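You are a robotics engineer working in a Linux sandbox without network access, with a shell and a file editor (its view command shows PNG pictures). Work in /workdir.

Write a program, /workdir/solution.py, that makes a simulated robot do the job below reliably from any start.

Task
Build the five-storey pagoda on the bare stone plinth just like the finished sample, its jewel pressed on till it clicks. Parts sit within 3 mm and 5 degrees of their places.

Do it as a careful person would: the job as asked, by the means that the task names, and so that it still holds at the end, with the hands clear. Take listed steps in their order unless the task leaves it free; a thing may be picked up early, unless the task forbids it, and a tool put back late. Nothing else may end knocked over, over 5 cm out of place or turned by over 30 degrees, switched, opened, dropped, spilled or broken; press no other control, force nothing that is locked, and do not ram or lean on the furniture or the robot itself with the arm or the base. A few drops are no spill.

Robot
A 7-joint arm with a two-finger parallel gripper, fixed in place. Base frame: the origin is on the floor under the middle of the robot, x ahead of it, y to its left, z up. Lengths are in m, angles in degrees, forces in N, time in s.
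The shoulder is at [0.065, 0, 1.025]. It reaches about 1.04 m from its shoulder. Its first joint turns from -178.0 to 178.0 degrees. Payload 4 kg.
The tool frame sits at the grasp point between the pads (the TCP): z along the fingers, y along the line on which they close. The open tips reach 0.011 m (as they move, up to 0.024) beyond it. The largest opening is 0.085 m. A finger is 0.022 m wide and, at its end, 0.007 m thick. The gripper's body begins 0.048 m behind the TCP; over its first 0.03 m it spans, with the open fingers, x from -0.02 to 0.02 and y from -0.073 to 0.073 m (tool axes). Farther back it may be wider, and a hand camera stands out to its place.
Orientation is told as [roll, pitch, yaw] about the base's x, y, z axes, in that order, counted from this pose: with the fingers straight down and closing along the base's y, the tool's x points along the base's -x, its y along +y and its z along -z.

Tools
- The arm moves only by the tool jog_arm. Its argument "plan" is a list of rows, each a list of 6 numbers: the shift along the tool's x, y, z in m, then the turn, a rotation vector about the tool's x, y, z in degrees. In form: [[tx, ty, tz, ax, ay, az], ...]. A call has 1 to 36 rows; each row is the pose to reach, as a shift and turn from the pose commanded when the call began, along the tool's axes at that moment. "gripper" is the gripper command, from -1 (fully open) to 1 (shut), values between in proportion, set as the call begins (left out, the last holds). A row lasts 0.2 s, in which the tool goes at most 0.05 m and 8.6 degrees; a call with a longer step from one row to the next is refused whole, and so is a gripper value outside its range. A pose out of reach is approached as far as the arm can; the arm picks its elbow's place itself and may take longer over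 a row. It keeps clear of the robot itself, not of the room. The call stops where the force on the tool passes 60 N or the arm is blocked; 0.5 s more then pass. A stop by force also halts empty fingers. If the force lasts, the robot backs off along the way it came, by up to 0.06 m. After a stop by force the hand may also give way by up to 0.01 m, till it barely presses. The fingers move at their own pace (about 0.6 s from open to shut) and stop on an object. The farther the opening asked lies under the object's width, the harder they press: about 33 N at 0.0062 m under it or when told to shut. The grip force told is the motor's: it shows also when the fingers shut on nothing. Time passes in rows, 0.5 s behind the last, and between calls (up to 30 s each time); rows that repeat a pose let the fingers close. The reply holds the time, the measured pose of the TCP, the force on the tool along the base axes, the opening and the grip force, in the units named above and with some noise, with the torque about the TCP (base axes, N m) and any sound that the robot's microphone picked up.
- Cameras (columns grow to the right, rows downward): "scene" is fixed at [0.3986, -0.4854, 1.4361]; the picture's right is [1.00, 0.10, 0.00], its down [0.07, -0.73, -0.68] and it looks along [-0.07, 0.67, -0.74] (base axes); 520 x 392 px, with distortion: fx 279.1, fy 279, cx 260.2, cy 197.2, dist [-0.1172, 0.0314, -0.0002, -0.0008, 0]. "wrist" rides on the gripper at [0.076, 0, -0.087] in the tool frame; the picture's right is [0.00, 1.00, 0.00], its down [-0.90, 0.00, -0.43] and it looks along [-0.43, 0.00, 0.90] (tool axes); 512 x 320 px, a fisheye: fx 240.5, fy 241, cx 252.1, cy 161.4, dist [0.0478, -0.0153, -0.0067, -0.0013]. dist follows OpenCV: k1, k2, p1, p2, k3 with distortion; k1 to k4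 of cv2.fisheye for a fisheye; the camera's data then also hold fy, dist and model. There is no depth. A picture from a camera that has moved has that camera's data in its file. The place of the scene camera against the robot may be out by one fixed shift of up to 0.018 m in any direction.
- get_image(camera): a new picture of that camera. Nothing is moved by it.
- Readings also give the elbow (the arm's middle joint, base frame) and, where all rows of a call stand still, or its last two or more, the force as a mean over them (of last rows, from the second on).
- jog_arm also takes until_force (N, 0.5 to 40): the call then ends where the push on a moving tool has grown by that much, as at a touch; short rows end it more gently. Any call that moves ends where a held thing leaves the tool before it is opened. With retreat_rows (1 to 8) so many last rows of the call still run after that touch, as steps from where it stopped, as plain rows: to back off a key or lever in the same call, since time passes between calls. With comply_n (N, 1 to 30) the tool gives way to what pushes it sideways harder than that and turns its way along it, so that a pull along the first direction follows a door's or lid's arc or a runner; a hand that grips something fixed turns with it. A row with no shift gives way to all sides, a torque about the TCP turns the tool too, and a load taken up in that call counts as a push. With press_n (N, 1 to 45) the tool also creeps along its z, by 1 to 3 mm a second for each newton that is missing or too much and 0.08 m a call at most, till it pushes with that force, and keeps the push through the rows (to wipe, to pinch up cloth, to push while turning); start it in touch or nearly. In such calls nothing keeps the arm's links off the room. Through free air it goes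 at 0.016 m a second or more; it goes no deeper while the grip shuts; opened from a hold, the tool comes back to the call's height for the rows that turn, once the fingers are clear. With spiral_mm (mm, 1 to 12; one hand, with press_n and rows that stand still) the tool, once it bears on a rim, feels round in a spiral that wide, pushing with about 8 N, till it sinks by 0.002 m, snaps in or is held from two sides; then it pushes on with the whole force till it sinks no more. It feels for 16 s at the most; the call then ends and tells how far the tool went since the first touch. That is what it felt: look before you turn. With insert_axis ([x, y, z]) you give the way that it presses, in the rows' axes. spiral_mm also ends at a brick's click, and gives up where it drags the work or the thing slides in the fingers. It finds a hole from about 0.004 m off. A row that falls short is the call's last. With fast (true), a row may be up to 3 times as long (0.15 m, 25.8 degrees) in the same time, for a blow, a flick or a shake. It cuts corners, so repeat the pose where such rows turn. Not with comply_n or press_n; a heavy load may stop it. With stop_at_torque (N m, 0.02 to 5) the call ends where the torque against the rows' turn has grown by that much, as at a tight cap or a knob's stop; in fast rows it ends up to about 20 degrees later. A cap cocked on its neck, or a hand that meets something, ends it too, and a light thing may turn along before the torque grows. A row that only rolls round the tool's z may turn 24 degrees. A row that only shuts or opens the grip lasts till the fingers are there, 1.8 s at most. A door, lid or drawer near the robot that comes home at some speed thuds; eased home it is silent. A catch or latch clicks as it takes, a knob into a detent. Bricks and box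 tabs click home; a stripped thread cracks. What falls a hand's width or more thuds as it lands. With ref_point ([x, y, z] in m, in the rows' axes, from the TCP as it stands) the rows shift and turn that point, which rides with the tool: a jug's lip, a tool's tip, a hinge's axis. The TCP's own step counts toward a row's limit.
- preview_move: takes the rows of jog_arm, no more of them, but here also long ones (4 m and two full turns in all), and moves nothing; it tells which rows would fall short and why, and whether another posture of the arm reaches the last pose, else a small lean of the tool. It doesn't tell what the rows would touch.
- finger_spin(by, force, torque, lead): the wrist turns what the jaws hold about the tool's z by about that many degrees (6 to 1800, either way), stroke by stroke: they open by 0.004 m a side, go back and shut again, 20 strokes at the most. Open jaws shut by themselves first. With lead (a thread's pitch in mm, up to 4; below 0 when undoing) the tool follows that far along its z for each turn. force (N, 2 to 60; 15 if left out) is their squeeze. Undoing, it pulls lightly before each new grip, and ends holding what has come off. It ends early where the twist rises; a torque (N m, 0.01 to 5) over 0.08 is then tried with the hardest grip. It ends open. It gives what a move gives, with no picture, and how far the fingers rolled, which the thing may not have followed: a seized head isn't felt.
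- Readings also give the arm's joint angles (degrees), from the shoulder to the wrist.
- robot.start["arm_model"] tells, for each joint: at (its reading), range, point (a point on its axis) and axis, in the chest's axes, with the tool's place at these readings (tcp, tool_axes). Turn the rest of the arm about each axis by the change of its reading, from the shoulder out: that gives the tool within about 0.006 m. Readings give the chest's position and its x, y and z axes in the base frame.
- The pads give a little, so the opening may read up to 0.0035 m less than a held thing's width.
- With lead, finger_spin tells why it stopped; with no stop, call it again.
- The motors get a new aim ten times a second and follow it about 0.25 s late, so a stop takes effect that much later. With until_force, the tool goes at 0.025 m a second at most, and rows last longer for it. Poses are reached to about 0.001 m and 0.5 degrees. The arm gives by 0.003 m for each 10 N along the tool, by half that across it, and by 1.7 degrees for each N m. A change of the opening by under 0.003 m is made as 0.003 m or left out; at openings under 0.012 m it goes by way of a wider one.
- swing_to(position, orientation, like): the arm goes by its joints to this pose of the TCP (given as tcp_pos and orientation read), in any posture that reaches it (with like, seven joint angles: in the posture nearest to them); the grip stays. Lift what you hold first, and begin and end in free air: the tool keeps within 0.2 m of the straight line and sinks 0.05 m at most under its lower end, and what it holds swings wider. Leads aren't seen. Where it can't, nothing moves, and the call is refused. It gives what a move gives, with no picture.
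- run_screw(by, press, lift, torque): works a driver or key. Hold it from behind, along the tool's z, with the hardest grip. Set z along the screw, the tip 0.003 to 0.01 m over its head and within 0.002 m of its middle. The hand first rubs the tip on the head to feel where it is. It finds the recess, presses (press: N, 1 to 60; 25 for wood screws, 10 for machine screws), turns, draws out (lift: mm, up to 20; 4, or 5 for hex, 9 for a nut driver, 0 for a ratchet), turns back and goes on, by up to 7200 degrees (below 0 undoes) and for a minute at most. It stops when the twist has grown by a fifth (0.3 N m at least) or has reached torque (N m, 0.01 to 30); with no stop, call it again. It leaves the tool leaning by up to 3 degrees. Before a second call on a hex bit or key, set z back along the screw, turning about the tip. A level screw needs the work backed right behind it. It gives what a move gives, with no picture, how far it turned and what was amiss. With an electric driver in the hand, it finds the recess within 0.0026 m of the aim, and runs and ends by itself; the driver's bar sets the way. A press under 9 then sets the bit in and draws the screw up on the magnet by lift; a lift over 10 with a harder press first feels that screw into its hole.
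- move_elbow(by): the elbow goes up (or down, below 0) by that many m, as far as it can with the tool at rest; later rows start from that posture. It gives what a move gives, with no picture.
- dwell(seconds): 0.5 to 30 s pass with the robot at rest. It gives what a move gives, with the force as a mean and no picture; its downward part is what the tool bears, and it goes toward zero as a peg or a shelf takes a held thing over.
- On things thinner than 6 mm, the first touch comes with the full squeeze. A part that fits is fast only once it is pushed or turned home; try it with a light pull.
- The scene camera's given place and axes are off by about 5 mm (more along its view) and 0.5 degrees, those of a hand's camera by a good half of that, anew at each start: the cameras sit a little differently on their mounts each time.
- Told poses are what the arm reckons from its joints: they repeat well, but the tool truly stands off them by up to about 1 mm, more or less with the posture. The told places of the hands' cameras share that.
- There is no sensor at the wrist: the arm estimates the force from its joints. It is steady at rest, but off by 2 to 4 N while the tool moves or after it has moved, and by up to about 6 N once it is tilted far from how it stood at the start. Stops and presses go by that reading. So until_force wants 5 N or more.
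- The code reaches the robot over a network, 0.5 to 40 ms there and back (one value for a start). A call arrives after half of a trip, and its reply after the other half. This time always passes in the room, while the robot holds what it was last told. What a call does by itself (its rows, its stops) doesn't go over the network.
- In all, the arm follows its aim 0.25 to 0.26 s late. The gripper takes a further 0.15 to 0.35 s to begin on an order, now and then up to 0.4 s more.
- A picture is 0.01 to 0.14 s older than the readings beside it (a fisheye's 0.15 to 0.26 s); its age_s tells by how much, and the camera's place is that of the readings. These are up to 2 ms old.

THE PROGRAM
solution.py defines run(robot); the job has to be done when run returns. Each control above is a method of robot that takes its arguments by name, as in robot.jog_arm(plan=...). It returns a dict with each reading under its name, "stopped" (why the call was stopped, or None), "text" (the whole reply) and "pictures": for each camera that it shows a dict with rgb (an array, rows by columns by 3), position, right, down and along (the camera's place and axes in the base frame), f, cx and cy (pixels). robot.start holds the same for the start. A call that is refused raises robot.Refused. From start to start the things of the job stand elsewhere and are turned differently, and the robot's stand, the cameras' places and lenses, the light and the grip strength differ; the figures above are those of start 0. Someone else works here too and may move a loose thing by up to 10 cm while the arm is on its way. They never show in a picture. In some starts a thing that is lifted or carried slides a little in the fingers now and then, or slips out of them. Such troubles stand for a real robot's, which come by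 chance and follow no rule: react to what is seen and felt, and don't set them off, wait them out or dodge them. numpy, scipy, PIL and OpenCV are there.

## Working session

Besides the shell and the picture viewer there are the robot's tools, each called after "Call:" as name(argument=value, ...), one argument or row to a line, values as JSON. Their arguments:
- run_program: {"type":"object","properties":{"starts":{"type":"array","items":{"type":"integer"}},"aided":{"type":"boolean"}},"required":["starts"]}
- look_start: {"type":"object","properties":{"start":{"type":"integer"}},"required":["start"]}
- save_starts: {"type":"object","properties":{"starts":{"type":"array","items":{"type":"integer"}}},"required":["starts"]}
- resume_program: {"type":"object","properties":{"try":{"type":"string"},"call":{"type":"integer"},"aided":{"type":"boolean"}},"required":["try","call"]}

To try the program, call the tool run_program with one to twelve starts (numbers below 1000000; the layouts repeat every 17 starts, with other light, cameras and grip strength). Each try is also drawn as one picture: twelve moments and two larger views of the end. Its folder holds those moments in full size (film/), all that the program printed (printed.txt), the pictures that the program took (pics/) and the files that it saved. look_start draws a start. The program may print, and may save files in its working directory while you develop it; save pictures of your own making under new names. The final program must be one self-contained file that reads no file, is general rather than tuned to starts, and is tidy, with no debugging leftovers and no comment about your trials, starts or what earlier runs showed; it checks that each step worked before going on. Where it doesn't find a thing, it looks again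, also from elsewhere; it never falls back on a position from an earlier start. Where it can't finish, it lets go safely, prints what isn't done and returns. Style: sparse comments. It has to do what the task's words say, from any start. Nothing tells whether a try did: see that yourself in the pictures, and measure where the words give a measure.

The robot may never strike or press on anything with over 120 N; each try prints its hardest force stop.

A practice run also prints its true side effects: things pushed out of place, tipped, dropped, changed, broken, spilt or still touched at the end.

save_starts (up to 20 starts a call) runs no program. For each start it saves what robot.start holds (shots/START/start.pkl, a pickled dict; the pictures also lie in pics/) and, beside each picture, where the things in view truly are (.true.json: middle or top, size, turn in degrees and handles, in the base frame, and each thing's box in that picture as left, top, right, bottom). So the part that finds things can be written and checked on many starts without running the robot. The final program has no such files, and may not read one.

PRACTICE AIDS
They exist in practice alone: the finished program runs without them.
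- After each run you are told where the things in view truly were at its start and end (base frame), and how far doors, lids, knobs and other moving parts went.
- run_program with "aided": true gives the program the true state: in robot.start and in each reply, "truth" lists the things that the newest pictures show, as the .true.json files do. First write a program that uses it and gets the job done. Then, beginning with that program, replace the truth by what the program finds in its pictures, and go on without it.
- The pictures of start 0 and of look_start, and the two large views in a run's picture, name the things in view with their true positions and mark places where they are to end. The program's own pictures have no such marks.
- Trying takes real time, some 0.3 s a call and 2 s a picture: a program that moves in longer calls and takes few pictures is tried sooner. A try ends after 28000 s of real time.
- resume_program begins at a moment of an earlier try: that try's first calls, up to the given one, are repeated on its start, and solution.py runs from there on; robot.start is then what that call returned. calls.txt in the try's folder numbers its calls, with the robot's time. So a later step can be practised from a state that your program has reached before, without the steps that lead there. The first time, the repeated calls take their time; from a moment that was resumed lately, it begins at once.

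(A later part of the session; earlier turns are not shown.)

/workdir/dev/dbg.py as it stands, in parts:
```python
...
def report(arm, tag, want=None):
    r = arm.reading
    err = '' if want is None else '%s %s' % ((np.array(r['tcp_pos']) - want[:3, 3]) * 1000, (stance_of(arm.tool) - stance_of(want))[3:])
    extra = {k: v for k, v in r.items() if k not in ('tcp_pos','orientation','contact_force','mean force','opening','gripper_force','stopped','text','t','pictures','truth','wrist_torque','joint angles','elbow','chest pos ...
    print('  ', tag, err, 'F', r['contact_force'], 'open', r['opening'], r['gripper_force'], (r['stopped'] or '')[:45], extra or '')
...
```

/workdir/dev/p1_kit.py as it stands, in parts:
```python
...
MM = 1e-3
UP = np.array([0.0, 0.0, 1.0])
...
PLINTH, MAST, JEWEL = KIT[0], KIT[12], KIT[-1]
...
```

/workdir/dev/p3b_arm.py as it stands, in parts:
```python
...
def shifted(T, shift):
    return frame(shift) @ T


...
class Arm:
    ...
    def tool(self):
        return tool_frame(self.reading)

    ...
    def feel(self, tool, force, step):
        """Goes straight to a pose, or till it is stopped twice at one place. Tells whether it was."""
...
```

```bash
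cd /workdir; cat dev/p5_find.py dev/p6_bench.py
```

```text
# ---------------------------------------------------------------- finding things

class Ground:
    """A map of the table top: the bare mat, its borders, and where tall things stand."""
    CELL, HALF, TALL = 0.005, 1.2, 0.34

    def __init__(self, views, table):
        marks = np.arange(-self.HALF, self.HALF, self.CELL)
        self.cells = np.stack(np.meshgrid(marks, marks, [table], indexing="ij"), axis=-1)[:, :, 0]
        self.bare, self.seen = np.zeros((2, len(marks), len(marks)), bool)
        for view in views:
            pixels = view.project(self.cells)
            shown = view.inside(pixels) & (np.linalg.norm(self.cells - view.eye, axis=-1) < 2 * (view.eye[2] - table))
            u, v = np.round(pixels[shown]).astype(int).T
            self.bare[shown] |= view.mat[v, u]
            self.seen[shown] |= ~view.covered()[v, u]
        labels = ndimage.label(grow(self.bare, 2))[0]
        if not labels.any():
            raise Trouble("the table was not seen")
        self.bare &= labels == 1 + np.bincount(labels.ravel())[1:].argmax()
        points = self.cells[self.bare]
        angles = azimuth(points.mean(axis=0)) + np.arange(-45, 45, 0.25)
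        depths = np.array([heading(angle) for angle in angles]) @ points.T
        self.facing = angles[np.argmin(depths.mean(axis=1) - np.percentile(depths, 2, axis=1))]
        self.out, self.across = heading(self.facing), heading(self.facing + 90)
        self.near = np.percentile(points @ self.out, 2) - 0.005
        self.ends = np.percentile(points @ self.across, [0.3, 99.7]) + [-0.003, 0.003]
        self.mark_tall([])

    def inset(self, points):
        """How far points lie inside the front and the ends of the mat."""
        side = points[..., :3] @ self.across
        return np.min([points[..., :3] @ self.out - self.near, side - self.ends[0], self.ends[1] - side], axis=0)

    def mark_tall(self, discs):
        """Takes for tall what hides the mat from the back on, but for these (place, radius) discs."""
        depth = self.cells @ self.out - self.near
        hidden = (self.inset(self.cells) > 0.015) & ~self.bare & (self.seen | (depth > 0.2))
        for place, radius in discs:
            hidden &= np.linalg.norm((self.cells - place)[..., :2], axis=-1) > radius
        labels = ndimage.label(~grow(~hidden, 4))[0]
        tall = grow(np.isin(labels, labels[depth > 0.45]) & (labels > 0), 6) & hidden
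        self.room = (ndimage.distance_transform_edt(~tall) - ndimage.distance_transform_edt(tall)) * self.CELL

    def lookup(self, layer, points):
        index = np.clip(np.round((points[..., :2] + self.HALF) / self.CELL).astype(int), 0, len(layer) - 1)
        return layer[index[..., 0], index[..., 1]]

    def distance(self, points, table):
        """From the tall things, which narrow a little as they rise."""
        height = points[..., 2] - table
        aside = np.maximum(self.lookup(self.room, points) + 0.09 * np.minimum(height, self.TALL), 0)
        return np.hypot(aside, np.maximum(height - self.TALL, 0))

    def on_mat(self, points):
        return self.inset(points) > 0.02

    def open_share(self, place, radius):
        ring = place + np.array([heading(a) for a in range(0, 360, 10)]) * radius
        return self.lookup(self.bare, ring)[self.inset(ring) > 0].mean()


@dataclass
class Spot:
    """A coloured patch on the table."""
    view: View
    mask: np.ndarray
    colour: int
    place: np.ndarray
    doubt: float        # below 1 if it was seen whole and from near by


def spots_in(views, ground, table, known):
    """The patches that no known part accounts for, each in its best view."""
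    spots = []
    for view in views:
        below = view.on_level(view.pixels, table)
        blind = view.covered()
        free = (ground.inset(below) > 0.006) & ~blind & ~grow(view.paint([(1, solid) for solid in known]), 3)
        for colour in (RED, GREEN, WARM):
            patches = ndimage.binary_fill_holes(~grow(~grow((view.colour == colour) & free, 1), 1))
            labels, count = ndimage.label(patches)
            for label in np.flatnonzero(np.bincount(labels.ravel())[1:] > 25) + 1:
                mask = labels == label
                place = view.on_level(view.pixels[mask].mean(axis=0), table + 0.018)
                distance = np.linalg.norm(place - view.eye)
                size = np.sqrt(mask.sum()) * distance / view.focus[0]
                if not 0.009 < size < 0.13 or np.linalg.norm(place - SHOULDER) > 1.05 or ground.inset(place) < 0:
                    continue
                if colour == RED:
                    mask = cv2.fillConvexPoly(np.uint8(mask), cv2.convexHull(np.int32(view.pixels[mask])), 1) > 0
                free &= ~grow(mask, 1)
                cut = (grow(mask, 2) & blind).any()
                if max(ground.open_share(place, radius) for radius in (0.03, 0.05, 0.09)) > 0.4:
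                    doubt = distance ** 2 / (view.eye[2] - table) / 0.36 + cut
                    spots.append(Spot(view, mask, colour, place, doubt))
    best = []
    for spot in sorted(spots, key=lambda spot: spot.doubt):
        if not any(other.view is not spot.view and covers(other, spot) for other in best):
            best.append(spot)
    return best


def covers(better, spot):
    """Whether a spot is only another sight of a better one."""
    points = spot.view.on_level(spot.view.pixels[spot.mask], spot.place[2])
    pixels = better.view.project(points)
    u, v = np.clip(np.round(pixels).astype(int), 0, better.view.size - 1).T
    return np.linalg.norm(better.place - spot.place) < 0.02 or grow(better.mask, 3)[v, u].mean() > 0.3


def shape_of(view, part, T):
    return view.paint([(COLOUR[material] != NEUTRAL, solid) for material, solid in posed(part, T)]) > 0


def overlap(a, b):
    return (a & b).sum() / max((a | b).sum(), 1)


def match(spot, part, table):
    """How well an upright part explains a spot, from 0 to 1, and its pose."""
    view, T = spot.view, upright([*spot.place[:2], table], 0)
    colour = next(COLOUR[material] for material, _ in part.layers if COLOUR[material] != NEUTRAL)
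    shape = shape_of(view, part, T)
    if colour != spot.colour or not 0.45 < shape.sum() / spot.mask.sum() < 1.9:
        return 0, T
    T[:3, 3] += spot.place - view.on_level(view.pixels[shape].mean(axis=0), spot.place[2])
    turns = [upright(T[:3, 3], yaw) for yaw in (range(0, 90, 15) if part.square else [0])]
    T = max(turns, key=lambda T: overlap(shape_of(view, part, T), spot.mask))
    found = fit([view], part.layers, T, slack(part, 5, 10), (4, 2.5, 2))
    shape, shown = shape_of(view, part, found.pose), ~view.covered()
    score = (found.quality + overlap(shape & shown, spot.mask)) / 2
    if colour == WARM and (np.percentile(view.yellow[spot.mask], 70) > 0.62) != (part.layers[-1][0] == "gold"):
        score *= 0.7
    return score, found.pose


def slack(part, shift, turn, rise=0.01):
    """How far an upright part may be off, in mm and degrees."""
    return spread(shift, shift, rise, 0.01, 0.01, turn if part.square else 0.01)


def identify(spots, parts, table):
    """The poses of the parts that were found among the spots."""
    if not spots:
        return {}
    matches = [[match(spot, part, table) for part in parts] for spot in spots]
    scores = np.array([[score for score, _ in row] for row in matches])
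    pairs = zip(*linear_sum_assignment(np.maximum(scores - 0.5, 0), maximize=True))
    return {parts[k]: matches[i][k][1] for i, k in pairs if scores[i, k] > 0.55}


def calibrate(views, poses, table):
    """Finds how the camera sits on the hand, and the table's height, from many sights of the square parts."""
    parts = [part for part in poses if part.kind in ("plinth", "roof", "storey")]
    sights = [(i, k) for i, view in enumerate(views) for k, part in enumerate(parts)
              if np.linalg.norm(poses[part][:3, 3] - view.eye) < 0.3]
    sigma = np.r_[spread(3, 3, 3, 0.4, 0.4, 0.4), 0.01, [0.01, 0.01, 0.1] * len(parts), [0.3 * MM] * 3 * len(views)]

    def pose(x, i, k):
        dx, dy, turn = x[7 + 3 * k:10 + 3 * k]
        sway = x[7 + 3 * len(parts):].reshape(-1, 3)[i]
        T = poses[parts[k]]
        return upright(np.r_[T[:2, 3] + [dx, dy], table + x[6]] + sway, yaw_of(T) + np.degrees(turn))

    def misfit(x):
        for view in views:
            view.remount(x[:6])
        return np.concatenate([e.misfit(pose(x, i, k)) for e, (i, k) in zip(edges, sights)]) * 0.4

    x = np.zeros(len(sigma))
    for reach in (9, 6, 4, 2.5, 2):
        for view in views:
            view.remount(x[:6])
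        edges = [Edges(views[i], parts[k].layers, pose(x, i, k), reach, (), views[i].covered()) for i, k in sights]
        x = settle(misfit, x, sigma, reach / 10)
    print("calib", x[:7] * 1000, "rms", np.median(np.abs(misfit(x))) / 0.4, len(sights), "sway", x[7 + 3 * len(parts):].std() * 1000)  # DBG
    return x[:6], table + x[6]


# ---------------------------------------------------------------- the workbench

class Bench:
    """Knows where everything is, keeps that up to date, and moves the arm clear of it."""

    def __init__(self, robot):
        self.robot, self.arm = robot, Arm(robot)
        self.scene = robot.start["pictures"]["scene"]
        self.table, self.mount = TABLE_GUESS, np.zeros(6)
        self.tint = self.ground = None
        self.poses = {}         # of the parts that stand on the table or on the tower
        self.built = []
        self.held = self.hold = None
        self.strays = []        # places of patches that are no part

    def space(self, without=()):
        all_known = len(self.poses) + (self.held is not None) == len(KIT)
        floor = self.table + (-0.012 if all_known else 0.07)
        placed = [(part, T) for part, T in self.poses.items() if part not in without]
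        return Space(self.table, floor, self.ground, np.array(self.scene["position"]), placed)

    def spheres(self):
        hand = hand_spheres(self.arm.opening)
        return hand if self.held is None else np.r_[hand, load_spheres(self.held, self.hold)]

    def solids(self, parts):
        return [solid for part in parts if part in self.poses for _, solid in posed(part, self.poses[part])]

    def go(self, tool):
        way = self.space().route(stance_of(self.arm.tool), stance_of(tool), self.spheres(), self.held is not None)
        stopped = self.arm.follow(way)
        print("   go", np.array(stance_of(tool)), len(way), self.arm.reading["joint angles"], stopped or "")  # DBG
        if stopped or steps_between(stance_of(self.arm.tool), stance_of(tool), 0.006, 3) > 1:
            raise Setback("the arm did not arrive")

    def picture(self):
        return self.robot.get_image(camera="wrist")["pictures"]["wrist"], hand_solids(self.arm.tool, self.arm.opening)

    def look(self):
        picture, hand = self.picture()
        return View(picture, self.tint, self.mount, hand)

    def look_at(self, place, standoff=0.1, turn=0, tilt=5):
        """Takes a picture of a place from an easy, clear pose near the one asked for."""
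        tools, wishes = [], []
        for swing, slope, extra in product(range(-120, 121, 20), range(0, 51, 10), (0, 0.03, 0.07, 0.13, 0.2)):
            tool = hand_at(place, azimuth(place) + swing, slope)
            tools.append(tool @ frame([-0.015, 0, -standoff - extra]))
            wishes.append(abs(swing - turn) / 80 + abs(slope - tilt) / 40 + extra / 0.04)
        costs = self.space().cost(tools, self.spheres(), 0.03) + wishes
        if costs.min() > 100:
            raise Setback("no clear viewpoint")
        self.go(tools[costs.argmin()])
        return self.look()

    def find_table(self):
        """Turns to the table and gives the first views of it."""
        def overview(facing):
            return hand_at(SHOULDER + heading(facing) * 0.45 + UP * 0.03, facing, 25)

        arm, along = self.arm, np.array(self.scene["along"])
        facing = azimuth(arm.tool[:3, 3])
        arm.follow([stance_of(shifted(arm.tool, UP * max(0, 1.06 - arm.tool[2, 3])))])
        arm.grip(FULL_OPENING)
        arm.unwind(overview(facing))
        aim = azimuth(self.scene["position"] + along * (self.table - self.scene["position"][2]) / along[2])
        for turn in (0, 40, -40, 80, -80):
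            arm.sweep(overview(aim + turn))
            picture, hand = self.picture()
            self.tint = mat_tint([picture["rgb"]])
            if self.tint is not None:
                views = [View(picture, self.tint, self.mount, hand)]
                facing = Ground(views, self.table).facing
                for side in (0, -25, 25):
                    arm.sweep(overview(facing + side))
                    views.append(self.look())
                return views
        raise Trouble("the table was not found")

    def survey(self):
        wide = self.find_table()
        self.ground = Ground(wide, self.table)
        self.ground.mark_tall([(spot.place, 0.05) for spot in spots_in(wide, self.ground, self.table, [])])
        views = list(wide)
        self.sort_out(views)
        self.search(PLINTH)
        plinth = self.poses[PLINTH][:3, 3] + UP * 0.02
        for turn, tilt in ((90, 0), (40, 30), (-40, 30), (-90, 0)):
            views.append(self.look_at(plinth, 0.09, turn, tilt))
        self.mount, self.table = calibrate(views[len(wide):], self.poses, self.table)
        for view in views:
            view.remount(self.mount)
        self.ground, self.poses = Ground(views, self.table), {}
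        self.sort_out(views)
        self.ground.mark_tall([(T[:3, 3], part.radius) for part, T in self.poses.items()])
        for part in KIT:
            self.search(part)
        self.ground.mark_tall([(T[:3, 3], part.radius) for part, T in self.poses.items()])
        self.built = [PLINTH]

    def sort_out(self, views):
        """Looks closely at each patch that no known part accounts for, and notes which part it is."""
        visited = list(self.strays)
        while True:
            spots = spots_in(views, self.ground, self.table, self.solids(KIT))
            unclear = [spot.place for spot in spots if spot.doubt > 1
                       and all(np.linalg.norm(spot.place - place) > 0.03 for place in visited)]
            if not unclear:
                break
            visited.append(min(unclear, key=lambda place: np.linalg.norm(place - self.arm.tool[:3, 3])))
            with suppress(Setback):
                views.append(self.look_at(visited[-1]))
        clear = [spot for spot in spots if spot.doubt < 1.4]
        found = identify(clear, [part for part in KIT if part not in self.poses], self.table)
        self.poses.update(found)
        print("  sorted", len(views), len(spots), len(clear), [p.name for p in found])  # DBG

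    def search(self, part, near=None):
        """Looks for a part near a place, then all over the table from changing viewpoints."""
        ground = self.ground
        stations = [ground.out * (ground.near + 0.13) + ground.across * side + UP * self.table
                    for side in np.linspace(ground.ends[0] + 0.2, ground.ends[1] - 0.2, 4)]
        rounds = [([near], 0.17, 0)] if near is not None else []
        for places, standoff, turn in rounds + [(stations, 0.2, 0), (stations[::-1], 0.16, 50), (stations, 0.16, -50)]:
            if part in self.poses:
                return
            views = []
            for place in places:
                with suppress(Setback):
                    views.append(self.look_at(place, standoff, turn, 15))
                    self.forget_moved(views[-1])
            self.sort_out(views)
        if part not in self.poses:
            raise Trouble(f"the {part.name} was not found standing on the table")

    def forget_moved(self, view):
        """Strikes off the loose parts whose places are in plain view and empty."""
        for part in [part for part in self.poses if part not in self.built]:
            T = self.poses[part]
            if np.linalg.norm(T[:3, 3] - view.eye) > 0.4 or not view.inside(view.project(T[:3, 3]), 25):
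                continue
            shape = shape_of(view, part, T)
            hidden = view.covered(self.solids(other for other in KIT if other is not part))
            if (shape & hidden).sum() < 0.3 * shape.sum() and (view.colour[shape & ~hidden] != NEUTRAL).mean() < 0.45:
                print("  moved", part.name)  # DBG
                del self.poses[part]
```

```bash
cd /workdir; cat dev/p7_job.py; cat dev/build.py dev/dbg.py dev/lib.py dev/fake.py dev/pics.py
```

```text
# ---------------------------------------------------------------- building

def grip_at(part, T, facing, tilt):
    """The tool pose that holds a part with the lowest corner of the pads at its floor."""
    tool = hand_at([0, 0, 0], facing, tilt)
    behind = max(4, 11 - 12 * np.sin(np.radians(tilt))) * MM
    corner = T[:3, 3] + UP * part.floor - heading(facing) * behind
    return shifted(tool, corner + tool[:3, 0] * 11 * MM - tool[:3, 2] * tip_reach(part.grip))


def grip_facings(part, T):
    return yaw_of(T) + part.grip_turn + np.arange(0, 360, 90 if part.square else 15)


class Builder(Bench):
    HOVER = 0.07

    def seat(self):
        """Where the next part belongs, and how far it has to be lowered over the top of the tower."""
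        below = self.built[-1]
        position = apply(self.poses[below], UP * below.rise)
        top = max(solid[:, 2].max() for solid in self.solids(self.built))
        return upright(position, yaw_of(self.poses[PLINTH])), top - position[2]

    def plan_grip(self, part):
        """The tilt, the facings on the table and on the tower, and the opening that suit both ends best."""
        seat, depth = self.seat()
        ends = (self.poses[part], self.space([part]), self.HOVER), (seat, self.space([part, *self.built]), depth + 0.02)
        plans = []
        for tilt, spare in product(range(0, 57, 7), (0.02, 0.01)):
            spheres, total, facings = hand_spheres(part.grip + spare), tilt / 20 + 0.01 / spare, []
            for T, space, rise in ends:
                options = grip_facings(part, T)
                tools = [grip_at(part, T, facing, tilt) for facing in options]
                costs = sum(space.cost([shifted(tool, UP * rise * share) for tool in tools], spheres) for share in (0, 1))
                costs += np.abs(wrap(options - azimuth(T[:3, 3]))) / 150
                total += costs.min()
                facings.append(options[costs.argmin()])
            plans.append((total, tilt, *facings, part.grip + spare))
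        print("  plan", np.array(min(plans)))  # DBG
        if min(plans)[0] > 250:
            raise Trouble(f"the hand cannot get at the {part.name}")
        return min(plans)[1:]

    def recheck(self, part, view, shift):
        """Refines a loose part's pose, or strikes it off if it is no longer there."""
        found = fit([view], part.layers, self.poses[part], slack(part, shift, shift), (2 + shift, 3, 2))
        print("  fit", show(found.pose), "%.2f" % found.quality, found.sought)  # DBG
        if found.quality < 0.45:
            raise Setback(f"the {part.name} is not where it was", self.poses.pop(part)[:3, 3])
        self.poses[part] = found.pose

    def pick(self, part):
        """Takes a part off the table and gives the facing that it is to be placed with."""
        arm = self.arm
        tilt, facing, place_facing, opening = self.plan_grip(part)
        turn = facing - yaw_of(self.poses[part])

        def grip():
            return grip_at(part, self.poses[part], yaw_of(self.poses[part]) + turn, tilt)

        self.go(shifted(grip(), UP * self.HOVER))
        view = self.look()
        self.recheck(part, view, 4)
        arm.grip(opening)
        arm.follow([stance_of(shifted(grip(), UP * (self.HOVER - 0.012)))])
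        if arm.feel(shifted(grip(), UP * 0.008), 8, 0.005) or arm.feel(grip(), 8, 0.003):
            raise Setback(f"the fingers met something beside the {part.name}", self.poses.pop(part)[:3, 3])
        report(arm, "down", grip())  # DBG
        self.recheck(part, self.look(), 2)
        arm.grip(0)
        report(arm, "shut")  # DBG
        if abs(arm.opening - part.grip) > 0.003:
            raise Setback(f"the fingers did not close on the {part.name}", self.poses.pop(part)[:3, 3])
        tool, T = arm.tool, self.poses.pop(part)
        centred = T[:3, 3] - tool[:3, 1] * ((T[:3, 3] - tool[:3, 3]) @ tool[:3, 1])
        self.held, self.hold = part, np.linalg.inv(tool) @ upright(centred, stance_of(tool)[5] - turn)
        self.held_look = self.sight_in_hand(self.look())
        self.origin = T
        arm.follow([stance_of(shifted(tool, UP * 0.035))], 0.012)
        self.check_hold()
        return place_facing - turn

    def sight_in_hand(self, view):
        """The held part's pose in the hand, as this view shows it."""
        tool = self.arm.tool
        T = tool @ self.hold
        turn = upright([0, 0, 0], 0 if self.held.square else yaw_of(tool) - yaw_of(T))
        found = fit([view], self.held.layers, T @ turn, spread(1.5, 1.5, 4, 2, 2, 0.5), (6, 4, 2.5, 2))
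        return Fit(np.linalg.inv(tool) @ found.pose @ np.linalg.inv(turn), found.quality, found.sought)

    def check_hold(self):
        """Looks that the part is still in the fingers as it was taken, and gives the view."""
        part = self.held
        if self.arm.opening < part.grip - 0.004:
            raise Setback(f"the {part.name} slipped out")
        view = self.look()
        now, before = self.sight_in_hand(view), self.held_look
        points = np.concatenate([vertices for material, vertices in part.layers if COLOUR[material] != NEUTRAL])
        moved = np.diff([view.project(apply(self.arm.tool @ sight.pose, points)) for sight in (before, now)], axis=0)
        print("  hold", "%.1f px" % np.abs(moved).max(), "%.2f/%.2f" % (now.quality, before.quality), show(np.linalg.inv(before.pose) @ now.pose), self.arm.opening)  # DBG
        if np.abs(moved).max() > 3.5 or now.quality < 0.5 * before.quality:
            raise Setback(f"the {part.name} slid in the fingers")
        return view

    def measure_top(self, views, hidden):
        """Refines the pose of the tower's top: one part, or the mast with what is on it."""
        start = min(len(self.built) - 1, KIT.index(MAST))
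        top = self.built[start:]
        base = self.poses[top[0]]
        layers = [layer for part in top for layer in posed(part, np.linalg.inv(base) @ self.poses[part])]
        beneath = [layer for part in self.built[max(0, start - 4):start] for layer in posed(part, self.poses[part])]
        sigma = spread(3, 3, 1, 1, 1, 0.01) if top[0] is MAST else slack(top[0], 3, 3, 1)
        found = fit(views, layers, base, sigma, beneath=beneath, hidden=hidden)
        print("  top", show(found.pose), "%.2f" % found.quality, found.sought, "was", show(base))  # DBG
        if found.quality < 0.4:
            raise Setback("the top of the tower was not seen in its place")
        for part in top:
            self.poses[part] = found.pose @ np.linalg.inv(base) @ self.poses[part]

    def place(self, part, yaw):
        arm = self.arm
        seat, depth = self.seat()
        quarter = yaw - yaw_of(seat)

        def tool_for(T):
            return upright(T[:3, 3], yaw_of(T) + quarter) @ np.linalg.inv(self.hold)

        facing = stance_of(tool_for(seat))[5]
        back = np.abs(part.layers[0][1][:, :2]).max() + (0.012 if part.kind in ("storey", "roof", "foot") else 0)
        views, hidden = [], []
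        for side in (1, -1):
            offsets = [UP * (depth + rise) - heading(facing) * back * share + heading(facing + 90) * side * aside
                       for rise in (0.025, 0.05) for share in (1, 0.6) for aside in (0.04, 0.02, 0)]
            tools = [shifted(tool_for(seat), offset) for offset in offsets]
            self.go(tools[np.argmin(self.space().cost(tools, self.spheres()) + 0.2 * np.arange(len(tools)))])
            views.append(self.check_hold())
            hidden.append([solid for _, solid in posed(part, arm.tool @ self.hold)])
        self.measure_top(views, hidden)
        seat, depth = self.seat()
        off_axis = (self.poses[PLINTH] - seat)[:3, 3] * [1, 1, 0]
        pull = off_axis * min(1, 0.5 * MM / (np.linalg.norm(off_axis) + 1e-9))
        aim = seat[:3, 3] + pull
        if part.kind in ("bead", "jewel"):
            aim[:2] = apply(self.poses[MAST], UP * MAST.height)[:2]
        target = tool_for(upright(aim, yaw_of(seat)))
        self.go(shifted(target, UP * (depth + 0.018)))
        self.check_hold()
        arm.follow([stance_of(shifted(target, UP * (depth + 0.005)))], 0.005)
        report(arm, "entry", shifted(target, UP * (depth + 0.005)))  # DBG
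        for _ in range(2):
            arm.feel(shifted(target, -UP * 0.004), 6, 0.002)
            report(arm, "in", target)  # DBG
            short = arm.tool[2, 3] - target[2, 3]
            if short < 0.002:
                break
        if part.kind == "jewel":
            for force in (10, 15, 20, 25, 30, 35, 40):  # DBG
                arm.feel(shifted(arm.tool, -UP * 0.02), force, 0.001)  # DBG
                report(arm, "press %d" % force, target)  # DBG
                if "click" in arm.reading["text"]:  # DBG
                    print(arm.reading)  # DBG
                    break  # DBG
        elif short > 0.002:
            arm.follow([stance_of(shifted(target, UP * (depth + 0.02)))], 0.01)
            raise Setback(f"the {part.name} did not go on")
        T = arm.tool @ self.hold
        self.poses[part], self.held = upright([*T[:2, 3], seat[2, 3]], yaw_of(T)), None
        self.built.append(part)
        arm.grip(part.grip + 0.016)
        arm.follow([stance_of(shifted(arm.tool, UP * (max(depth, part.height) + 0.025)))], 0.012)
        arm.grip(FULL_OPENING)
        self.measure_top([self.look()], ())

    def put_back(self):
        """Sets the held part down where it was taken."""
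        arm, part = self.arm, self.held
        target = self.origin @ np.linalg.inv(self.hold)
        self.go(shifted(target, UP * 0.06))
        arm.feel(shifted(target, -UP * 0.004), 6, 0.003)
        report(arm, "put back", target)  # DBG
        arm.grip(part.grip + 0.02)

    def recover(self, part, setback):
        """Frees the hand, lifts it clear and gives the place where the part is likely to be."""
        arm = self.arm
        if self.held is not None and arm.opening > part.grip - 0.004:
            with suppress(Setback):
                self.put_back()
        near = setback.args[1] if len(setback.args) > 1 else np.r_[arm.tool[:2, 3], self.table]
        self.held = None
        if arm.reading["gripper_force"] > 5:
            arm.grip(arm.opening + 0.016)
        arm.follow([stance_of(shifted(arm.tool, UP * max(0.02, self.table + 0.125 - arm.tool[2, 3])))], 0.015)
        arm.grip(FULL_OPENING)
        return near

    def add(self, part):
        near = None
        for _ in range(8):
            try:
                if part in self.built:
                    return
                for missing in KIT[len(self.built):]:
                    self.search(missing, near)
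                self.place(part, self.pick(part))
                return
            except Setback as setback:
                print(f"{setback.args[0]}; trying again")
                near = self.recover(part, setback)
        raise Trouble(f"the {part.name} could not be placed")

    def build(self):
        self.survey()
        for part, T in self.poses.items():  # DBG
            print("   ", part.name, show(T))  # DBG
        for part in KIT[1:]:
            print("==", part.name, self.arm.reading["t"])  # DBG
            self.add(part)


def run(robot):
    robot = Recorder(robot)  # DBG
    builder = Builder(robot)
    try:
        builder.build()
    except (Trouble, Setback, robot.Refused) as trouble:
        print(f"Stopped: {trouble.args[0]}.")
    finally:  # DBG
        robot.save(builder)  # DBG
import glob,sys,os
H=os.path.dirname(os.path.abspath(__file__))
src=''.join(open(f).read() for f in sorted(glob.glob(H+'/p[0-9]*.py')))
if 'final' in sys.argv: src=''.join(l for l in src.splitlines(True) if '# DBG' not in l)
else: src+='\n\n'+open(H+'/dbg.py').read()
for a in sys.argv[1:]:
    if a.endswith('.py'): src+='\n\n'+open(a).read()
compile(src,'solution','exec'); open(H+'/../solution.py','w').write(src); print(len(src.splitlines()),'lines')
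import pickle, sys, io, builtins
np.set_printoptions(precision=2, suppress=True, linewidth=200)
_TXT = []
def print(*a):
    s = ' '.join(str(x) for x in a); _TXT.append(s)
    if not s.startswith((' ', '==', '{')): builtins.print(s)
def show(T): return '%s %s' % (np.round(T[:3, 3] * 1000, 1), np.round(Rotation.from_matrix(T[:3, :3]).as_euler('xyz', degrees=True), 1))
def report(arm, tag, want=None):
    r = arm.reading
    err = '' if want is None else '%s %s' % ((np.array(r['tcp_pos']) - want[:3, 3]) * 1000, (stance_of(arm.tool) - stance_of(want))[3:])
    extra = {k: v for k, v in r.items() if k not in ('tcp_pos','orientation','contact_force','mean force','opening','gripper_force','stopped','text','t','pictures','truth','wrist_torque','joint angles','elbow','chest position','chest axes') and not k.startswith(('joints allow','stopped'))}
    print('  ', tag, err, 'F', r['contact_force'], 'open', r['opening'], r['gripper_force'], (r['stopped'] or '')[:45], extra or '')
class Recorder:
    def __init__(s, robot): s.r = robot; s.start = robot.start; s.Refused = robot.Refused; s.last = robot.start; s.log = []; s.n = 0
    def __getattr__(s, name):
        f = getattr(s.r, name)
        def call(**kw):
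            r = f(**kw); s.n += 1
            if name == 'get_image':
                fr = sys._getframe(1); names = []
                while fr is not None and len(names) < 6: names.append(fr.f_code.co_name); fr = fr.f_back
                print('   pic', len(s.log), 'call', s.n)
                s.log.append(('/'.join(names[1:]), {'pictures': {'wrist': r['pictures']['wrist']}, 'truth': r.get('truth')}, {k: v for k, v in s.last.items() if k not in ('pictures', 'truth')}))
            elif 'tcp_pos' in r:
                s.last = r
                for l in r['text'].split('\n'):
                    if 'sound' in l or 'heard' in l: print('   SOUND', l)
            return r
        return call
    def save(s, b):
        pickle.dump(s.log, open('log.pkl', 'wb')); open('trace.txt', 'w').write('\n'.join(_TXT) + '\n')
        pickle.dump(dict(tint=b.tint, mount=b.mount, table=b.table, poses={p.name: T for p, T in b.poses.items()}), open('state.pkl', 'wb'))
import os,pickle,json,glob,sys,time
H=os.path.dirname(os.path.abspath(__file__))
for _f in sorted(glob.glob(H+'/p[0-9]*.py')): exec(compile(open(_f).read(),_f,'exec'))
sys.path.insert(0,H)
def show(T): return '%s %s' % (np.round(T[:3, 3] * 1000, 1), np.round(Rotation.from_matrix(T[:3, :3]).as_euler('xyz', degrees=True), 1))
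from mont import mont
def truth(s):
    T={}
    for c in('scene','wrist'):
        for t in json.load(open(f'{H}/../shots/{s%17}/pics/000_{c}.true.json'))['things']: T[t['name']]=t
    al={'pagoda plinth':'plinth','square spire foot':'spire foot','spire mast':'mast','spire jewel':'jewel'}
    return {al.get(k,k):v for k,v in T.items()}
BY={p.name:p for p in KIT}
def oldviews(f,mount=np.zeros(6),tint=None):
    L=pickle.load(open(f,'rb'))
    if tint is None: tint=mat_tint([r['pictures']['wrist']['rgb'] for t,r,l in L if t=='over'])
    return [(t,View(r['pictures']['wrist'],tint,mount,hand_solids(tool_frame(l),l['opening']))) for t,r,l in L]
def overlay(v,layers,T,half=50,sc=3,beneath=(),hidden=()):
    c=v.project(apply(T,np.concatenate([V for m,V in layers[-2:]])).mean(0)); u=np.clip(c.astype(int)-half,0,v.size-2*half)
    im=cv2.resize(np.clip(v.image[u[1]:u[1]+2*half,u[0]:u[0]+2*half,::-1],0,255).astype(np.uint8),None,fx=sc,fy=sc,interpolation=cv2.INTER_CUBIC)
    P=outline(v,[(m,apply(T,V)) for m,V in layers],beneath,v.covered(hidden))[0]
    for p in v.project(P): cv2.circle(im,tuple(int(q) for q in (p-u+0.5)*sc),0 if sc<4 else 1,(255,0,255),-1)
    return im
def logof(s):
    for d in ('007','008','006'):
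        f=f'{H}/../runs/{d}_start{s}/log.pkl'
        if os.path.exists(f): return f
np.set_printoptions(precision=2,suppress=True,linewidth=170)
def runviews(d):
    S=pickle.load(open(d+'/state.pkl','rb')); return S,oldviews(d+'/log.pkl',S['mount'],S['tint'])
def bgr(v): return np.clip(v.image[...,::-1],0,255).astype(np.uint8)
class G:
    def distance(s,c,t): return np.ones(c.shape[:-1])
    def on_mat(s,p): return np.ones(len(p),bool)
AL={'pagoda plinth':'plinth','square spire foot':'spire foot','spire mast':'mast','spire jewel':'jewel'}
def fake(self):
    self.tint=np.array([0.93,1,1.075],np.float32); self.mount=np.array([-0.89,-0.16,0.54,-3.13,-3.45,-1.98])*1e-3; self.table=0.7284
    self.arm.unwind(hand_at(SHOULDER + heading(88) * 0.45 + UP * 0.03, 88, 25)); self.ground=G()
    T={AL.get(t['name'],t['name']):t for t in self.robot.start['truth']}
    T.setdefault('jewel',dict(centre=[0.341,0.442],yaw=0))
    self.poses={p:upright([*T[p.name]['centre'][:2],self.table],T[p.name]['yaw']) for p in KIT}; self.built=[PLINTH]
import sys; sys.path.insert(0,'dev')
from lib import *
L=pickle.load(open(sys.argv[1]+'/log.pkl','rb'))
idx=[i for a in sys.argv[4:] for i in (range(int(a.split('-')[0]),int(a.split('-')[1])+1) if '-' in a else [int(a)])]
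ims=[]
for i in idx:
    if i>=len(L): break
    im=L[i][1]['pictures']['wrist']['rgb'][...,::-1].copy(); cv2.putText(im,str(i),(30,20),0,0.6,(255,0,255),2); ims.append(im)
mont(ims,'/tmp/m.png',int(sys.argv[2]),float(sys.argv[3]))
```

```bash
cd /workdir; cat dev/ex6.py; cat dev/mont.py; ls runs; cat runs/012*/trace.txt | head -80; ls runs/012*/
```

```text
class Builder(Builder):
    def plan_grip(self,part):
        r=super().plan_grip(part); return (21,)+r[1:] if part is KIT[1] else r
    def build(self):
        fake(self); arm=self.arm; feel=arm.feel
        def scan(tool,force,step):
            if force==6 and self.held is not None and not hasattr(self.held,'done'):
                self.held.done=1; depth=self.seat()[1]; t=shifted(tool,UP*0.004); f=stance_of(t)[5]
                for ax in (0,90):
                    out=[]
                    for d in (-2.5,-1.8,-1.2,-0.6,0,0.6,1.2,1.8,2.5):
                        q=shifted(t,heading(f+ax)*d*MM)
                        arm.follow([stance_of(shifted(q,UP*(depth+0.012)))],0.01); arm.follow([stance_of(shifted(q,UP*(depth+0.003)))],0.005)
                        e0=(arm.tool-t)[:3,3]*1000
                        arm.jog(tools_of(between([stance_of(arm.tool),stance_of(shifted(q,-UP*0.002))],0.001,3)),until_force=5)
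                        e=(arm.tool-t)[:3,3]*1000
                        builtins.print(self.held.name,ax,d,'from %.1f %.1f'%(e0@heading(f),e0@heading(f+90)),'to %.1f %.1f z %.1f'%(e@heading(f),e@heading(f+90),e[2]))
                        arm.follow([stance_of(shifted(arm.tool,UP*(depth+0.004)))],0.01)
                arm.follow([stance_of(shifted(t,UP*(depth+0.012)))],0.01); arm.follow([stance_of(shifted(t,UP*(depth+0.003)))],0.005)
                force=15
            return feel(tool,force,step)
        arm.feel=scan
        for part in KIT[1:3]: self.place(part,self.pick(part))
import sys,cv2,numpy as np
def mont(ims,out,cols=3,scale=1):
    ims=[cv2.resize(i,None,fx=scale,fy=scale,interpolation=cv2.INTER_CUBIC) if scale!=1 else i for i in ims]
    h=max(i.shape[0] for i in ims); w=max(i.shape[1] for i in ims)
    ims=[np.pad(i,((0,h-i.shape[0]),(0,w-i.shape[1]),(0,0))) for i in ims]
    while len(ims)%cols: ims.append(np.zeros_like(ims[0]))
    cv2.imwrite(out,np.vstack([np.hstack(ims[k:k+cols]) for k in range(0,len(ims),cols)]))
if __name__=='__main__':
    out,cols,scale=sys.argv[1],int(sys.argv[2]),float(sys.argv[3])
    mont([cv2.imread(f) for f in sys.argv[4:]],out,cols,scale)
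002_start1
003_start0
004_start0
005_start0
006_start11
006_start12
006_start5
007_start0
007_start1
007_start2
007_start3
007_start4
007_start5
007_start6
007_start7
007_start8
008_start10
008_start13
008_start14
008_start15
008_start16
008_start9
009_start0
010_start0
011_start0
012_start0
  plan [ 1.49 14.   27.   32.    0.07]
   go [ 0.47  0.6   0.83  0.   21.   27.  ] 1 [69.5, 57.6, 21.3, 60.4, -8.9, 46.2, -28.4] 
   pic 0 call 3
  fit [473.  601.8 728.4] [  0.   -0.  -62.9] 0.91 280
   down [-0.1  -0.39 -0.39] [-0.    0.   -0.23] F [-0.6, 0.1, -0.5] open 0.0751 0.0  
   pic 1 call 8
  fit [473.7 601.6 728.4] [  0.   0. -63.] 0.79 462
   shut  F [0.8, 1.1, -0.2] open 0.0553 32.8  
   pic 2 call 10
   pic 3 call 12
  hold 0.6 px 0.72/0.77 [ 0.  -0.2  0.2] [-0.1 -0.2 -0.1] 0.0553
   go [ 0.4   0.42  0.81 -0.2  20.7  32.  ] 3 [66.2, 38.2, 15.6, 107.3, -5.6, 16.2, -18.4] 
   pic 4 call 14
  hold 0.7 px 0.84/0.77 [-0.1  0.2  0.6] [ 0.4  0.1 -0. ] 0.0553
   go [ 0.44  0.35  0.81 -0.2  20.7  32.  ] 1 [51.2, 35.6, 8.7, 111.9, -3.9, 12.7, -9.4] 
   pic 5 call 16
  hold 0.6 px 0.87/0.77 [0.  0.2 0.6] [ 0.2  0.1 -0. ] 0.0553
  top [458.2 412.3 728.5] [  0.   -0.  -57.7] 0.95 238 was [459.  412.  728.4] [  0.   0. -58.]
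   go [ 0.45  0.41  0.81 -0.2  20.7  32.3 ] 1 [56.5, 40.5, 11.1, 102.8, -4.6, 17.1, -13.0] 
   pic 6 call 18
  hold 0.8 px 0.86/0.77 [ 0.2 -0.2  0.2] [0.1 0.2 0. ] 0.0553
   entry [ 0.55 -0.33  0.11] [0.3 0.  0.3] F [0.0, -1.4, 0.9] open 0.0553 32.4  
   in [-0.15 -0.13 -0.39] [ 0.   0.3 -0. ] F [-2.8, -1.2, 3.5] open 0.0553 32.4  
   pic 7 call 98
  top [457.8 412.6 748.2] [  0.   -0.  -57.4] 0.95 296 was [458.2 412.2 748.5] [  0.    0.  -57.7]
  plan [ 0.69  0.   46.   32.3   0.06]
   go [ 0.37  0.53  0.84  0.    0.   46.  ] 1 [61.2, 52.3, 3.7, 62.7, -3.5, 65.1, -11.5] 
   pic 8 call 100
  fit [370.6 534.1 728.4] [ -0.  -0. -44.] 0.79 111
   down [ 0.03 -0.06 -0.01] [-0.3   0.1  -0.15] F [0.2, 2.7, -0.4] open 0.0553 0.0  
   pic 9 call 105
  fit [371.  533.7 728.4] [ -0.   0. -44.] 0.69 160
   shut  F [-0.8, -0.5, -0.7] open 0.0348 32.8  
   pic 10 call 107
   pic 11 call 109
  hold 1.0 px 0.95/0.96 [-0.4 -0.1 -0.4] [0.4 0.  0. ] 0.0348
   go [ 0.38  0.41  0.85 -0.3   0.2  32.3 ] 3 [55.8, 39.8, 6.9, 86.5, -5.8, 54.0, -14.5] 
   pic 12 call 111
  hold 0.9 px 0.97/0.96 [-0.3 -0.1  0.2] [0.4 0.1 0.1] 0.0348
   go [ 0.43  0.34  0.85 -0.3   0.2  32.3 ] 1 [47.4, 37.2, 6.7, 91.8, -5.4, 50.8, -6.7] 
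   pic 13 call 113
  hold 0.5 px 0.96/0.96 [-0.3 -0.   0.1] [-0.   0.2  0. ] 0.0348
  top [457.8 412.4 748.1] [  0.    0.  -57.5] 0.92 341 was [457.8 412.6 748.2] [  0.   -0.  -57.4]
   go [ 0.46  0.41  0.85 -0.3   0.2  32.3 ] 1 [48.9, 46.0, 6.3, 75.0, -5.7, 59.1, -9.1] 
   pic 14 call 115
  hold 0.7 px 0.94/0.96 [-0.3  0.1  0.4] [0.1 0.  0. ] 0.0348
   entry [-0.25 -0.71 -0.2 ] [-0.1 -0.1  0.2] F [-0.9, -0.1, -0.9] open 0.0348 32.8  
   in [-0.05 -0.01  0.1 ] [ 0.1 -0.   0.2] F [-2.6, 0.0, 8.2] open 0.0348 32.7  
   pic 15 call 195
  top [458.4 412.3 781.1] [ -0.    0.  -57.8] 0.90 92 was [458.2 412.2 780.1] [  0.    0.  -57.5]
calls.txt
film
film.png
log.pkl
pics
printed.txt
solution.py
state.pkl
trace.txt
```

View /workdir/start0/pics/000_scene.png

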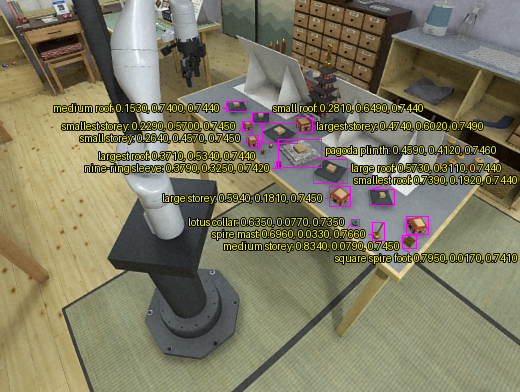

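```bash
cd /workdir; python - <<'E'
import re
f='dev/p7_job.py'; s=open(f).read()
a=s.index("        for _ in range(2):\n            arm.feel(shifted(target, -UP * 0.004), 6, 0.002)")
b=s.index('        if part.kind == "jewel":\n            for force')
s=s[:a]+'''        aim = target
        for force in (6, 10, 14):
            arm.feel(shifted(aim, -UP * 0.004), force, 0.002)
            report(arm, "in", target)  # DBG
            short = arm.tool[2, 3] - target[2, 3]
            if short < 0.0015 or part is JEWEL:
                break
            aim = shifted(arm.tool, -UP * short)
'''+s[b:]
s=s.replace("min(1, 0.5 * MM / (np.linalg.norm(off_axis) + 1e-9))","min(1, 0.25 * MM / (np.linalg.norm(off_axis) + 1e-9))")
open(f,'w').write(s)
E
python dev/build.py
```

```text
1228 lines
```

Call:
run_program(
  starts=[0],
)

```text
start 0: the program ran to its end; ended at 936 s after 591 calls; force stops 0; side effects: none; picture: runs/013_start0/film.png
truly, at the start (base frame, m): pagoda plinth middle [0.459, 0.412, 0.746], turned -58.0 degrees; largest storey middle [0.474, 0.602, 0.749], turned -63.0 degrees; largest roof middle [0.371, 0.534, 0.744], turned -44.0 degrees; large storey middle [0.594, 0.181, 0.745], turned 46.0 degrees; large roof middle [0.573, 0.311, 0.744], turned -30.0 degrees; medium storey middle [0.834, 0.079, 0.745], turned 104.0 degrees; medium roof middle [0.153, 0.74, 0.744], turned -70.0 degrees; small storey middle [0.264, 0.457, 0.745], turned 116.0 degrees; small roof middle [0.281, 0.649, 0.744], turned -176.0 degrees; smallest storey middle [0.229, 0.57, 0.745], turned -155.0 degrees; smallest roof middle [0.739, 0.192, 0.744], turned -87.0 degrees; square spire foot middle [0.795, 0.017, 0.741], turned 135.0 degrees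; spire mast middle [0.696, 0.033, 0.766], turned 162.0 degrees; lotus collar middle [0.635, 0.077, 0.735], turned 115.0 degrees; nine-ring sleeve middle [0.379, 0.325, 0.742], turned -24.0 degrees; flame ornament middle [0.314, 0.398, 0.738], turned 43.0 degrees
truly, at the end (base frame, m): pagoda plinth middle [0.458, 0.412, 0.746], turned -57.0 degrees; largest storey middle [0.458, 0.412, 0.769], turned -57.0 degrees; largest roof middle [0.459, 0.413, 0.796], turned -57.0 degrees; large storey middle [0.458, 0.413, 0.814], turned 33.0 degrees; large roof middle [0.458, 0.413, 0.837], turned -58.0 degrees; medium storey middle [0.458, 0.413, 0.855], turned 122.0 degrees; medium roof middle [0.457, 0.413, 0.878], turned -148.0 degrees; small storey middle [0.457, 0.413, 0.895], turned 122.0 degrees; small roof middle [0.457, 0.413, 0.919], turned 122.0 degrees; smallest storey middle [0.457, 0.413, 0.936], turned 123.0 degrees; smallest roof middle [0.456, 0.413, 0.96], turned -57.0 degrees; square spire foot middle [0.456, 0.413, 0.974], turned 123.0 degrees; spire mast middle [0.696, 0.033, 0.766], turned 163.0 degrees; lotus collar middle [0.635, 0.077, 0.735], turned 115.0 degrees; nine-ring sleeve middle [0.379, 0.325, 0.742], turned -24.0 degrees; counting frame leaflet middle [0.757, 0.432, 0.863], turned 135.0 degrees
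calib [-1.05 -0.27  0.38 -3.58 -2.29 -2.41 -1.37] rms 0.20873234459800785 70 sway 0.04696339367095726
the smallest roof slid in the fingers; trying again
the smallest roof slid in the fingers; trying again
the mast slid in the fingers; trying again
the mast slid in the fingers; trying again
the mast slid in the fingers; trying again
the mast slid in the fingers; trying again
the mast slid in the fingers; trying again
the mast slid in the fingers; trying again
the mast slid in the fingers; trying again
the mast slid in the fingers; trying again
Stopped: the mast could not be placed.
```

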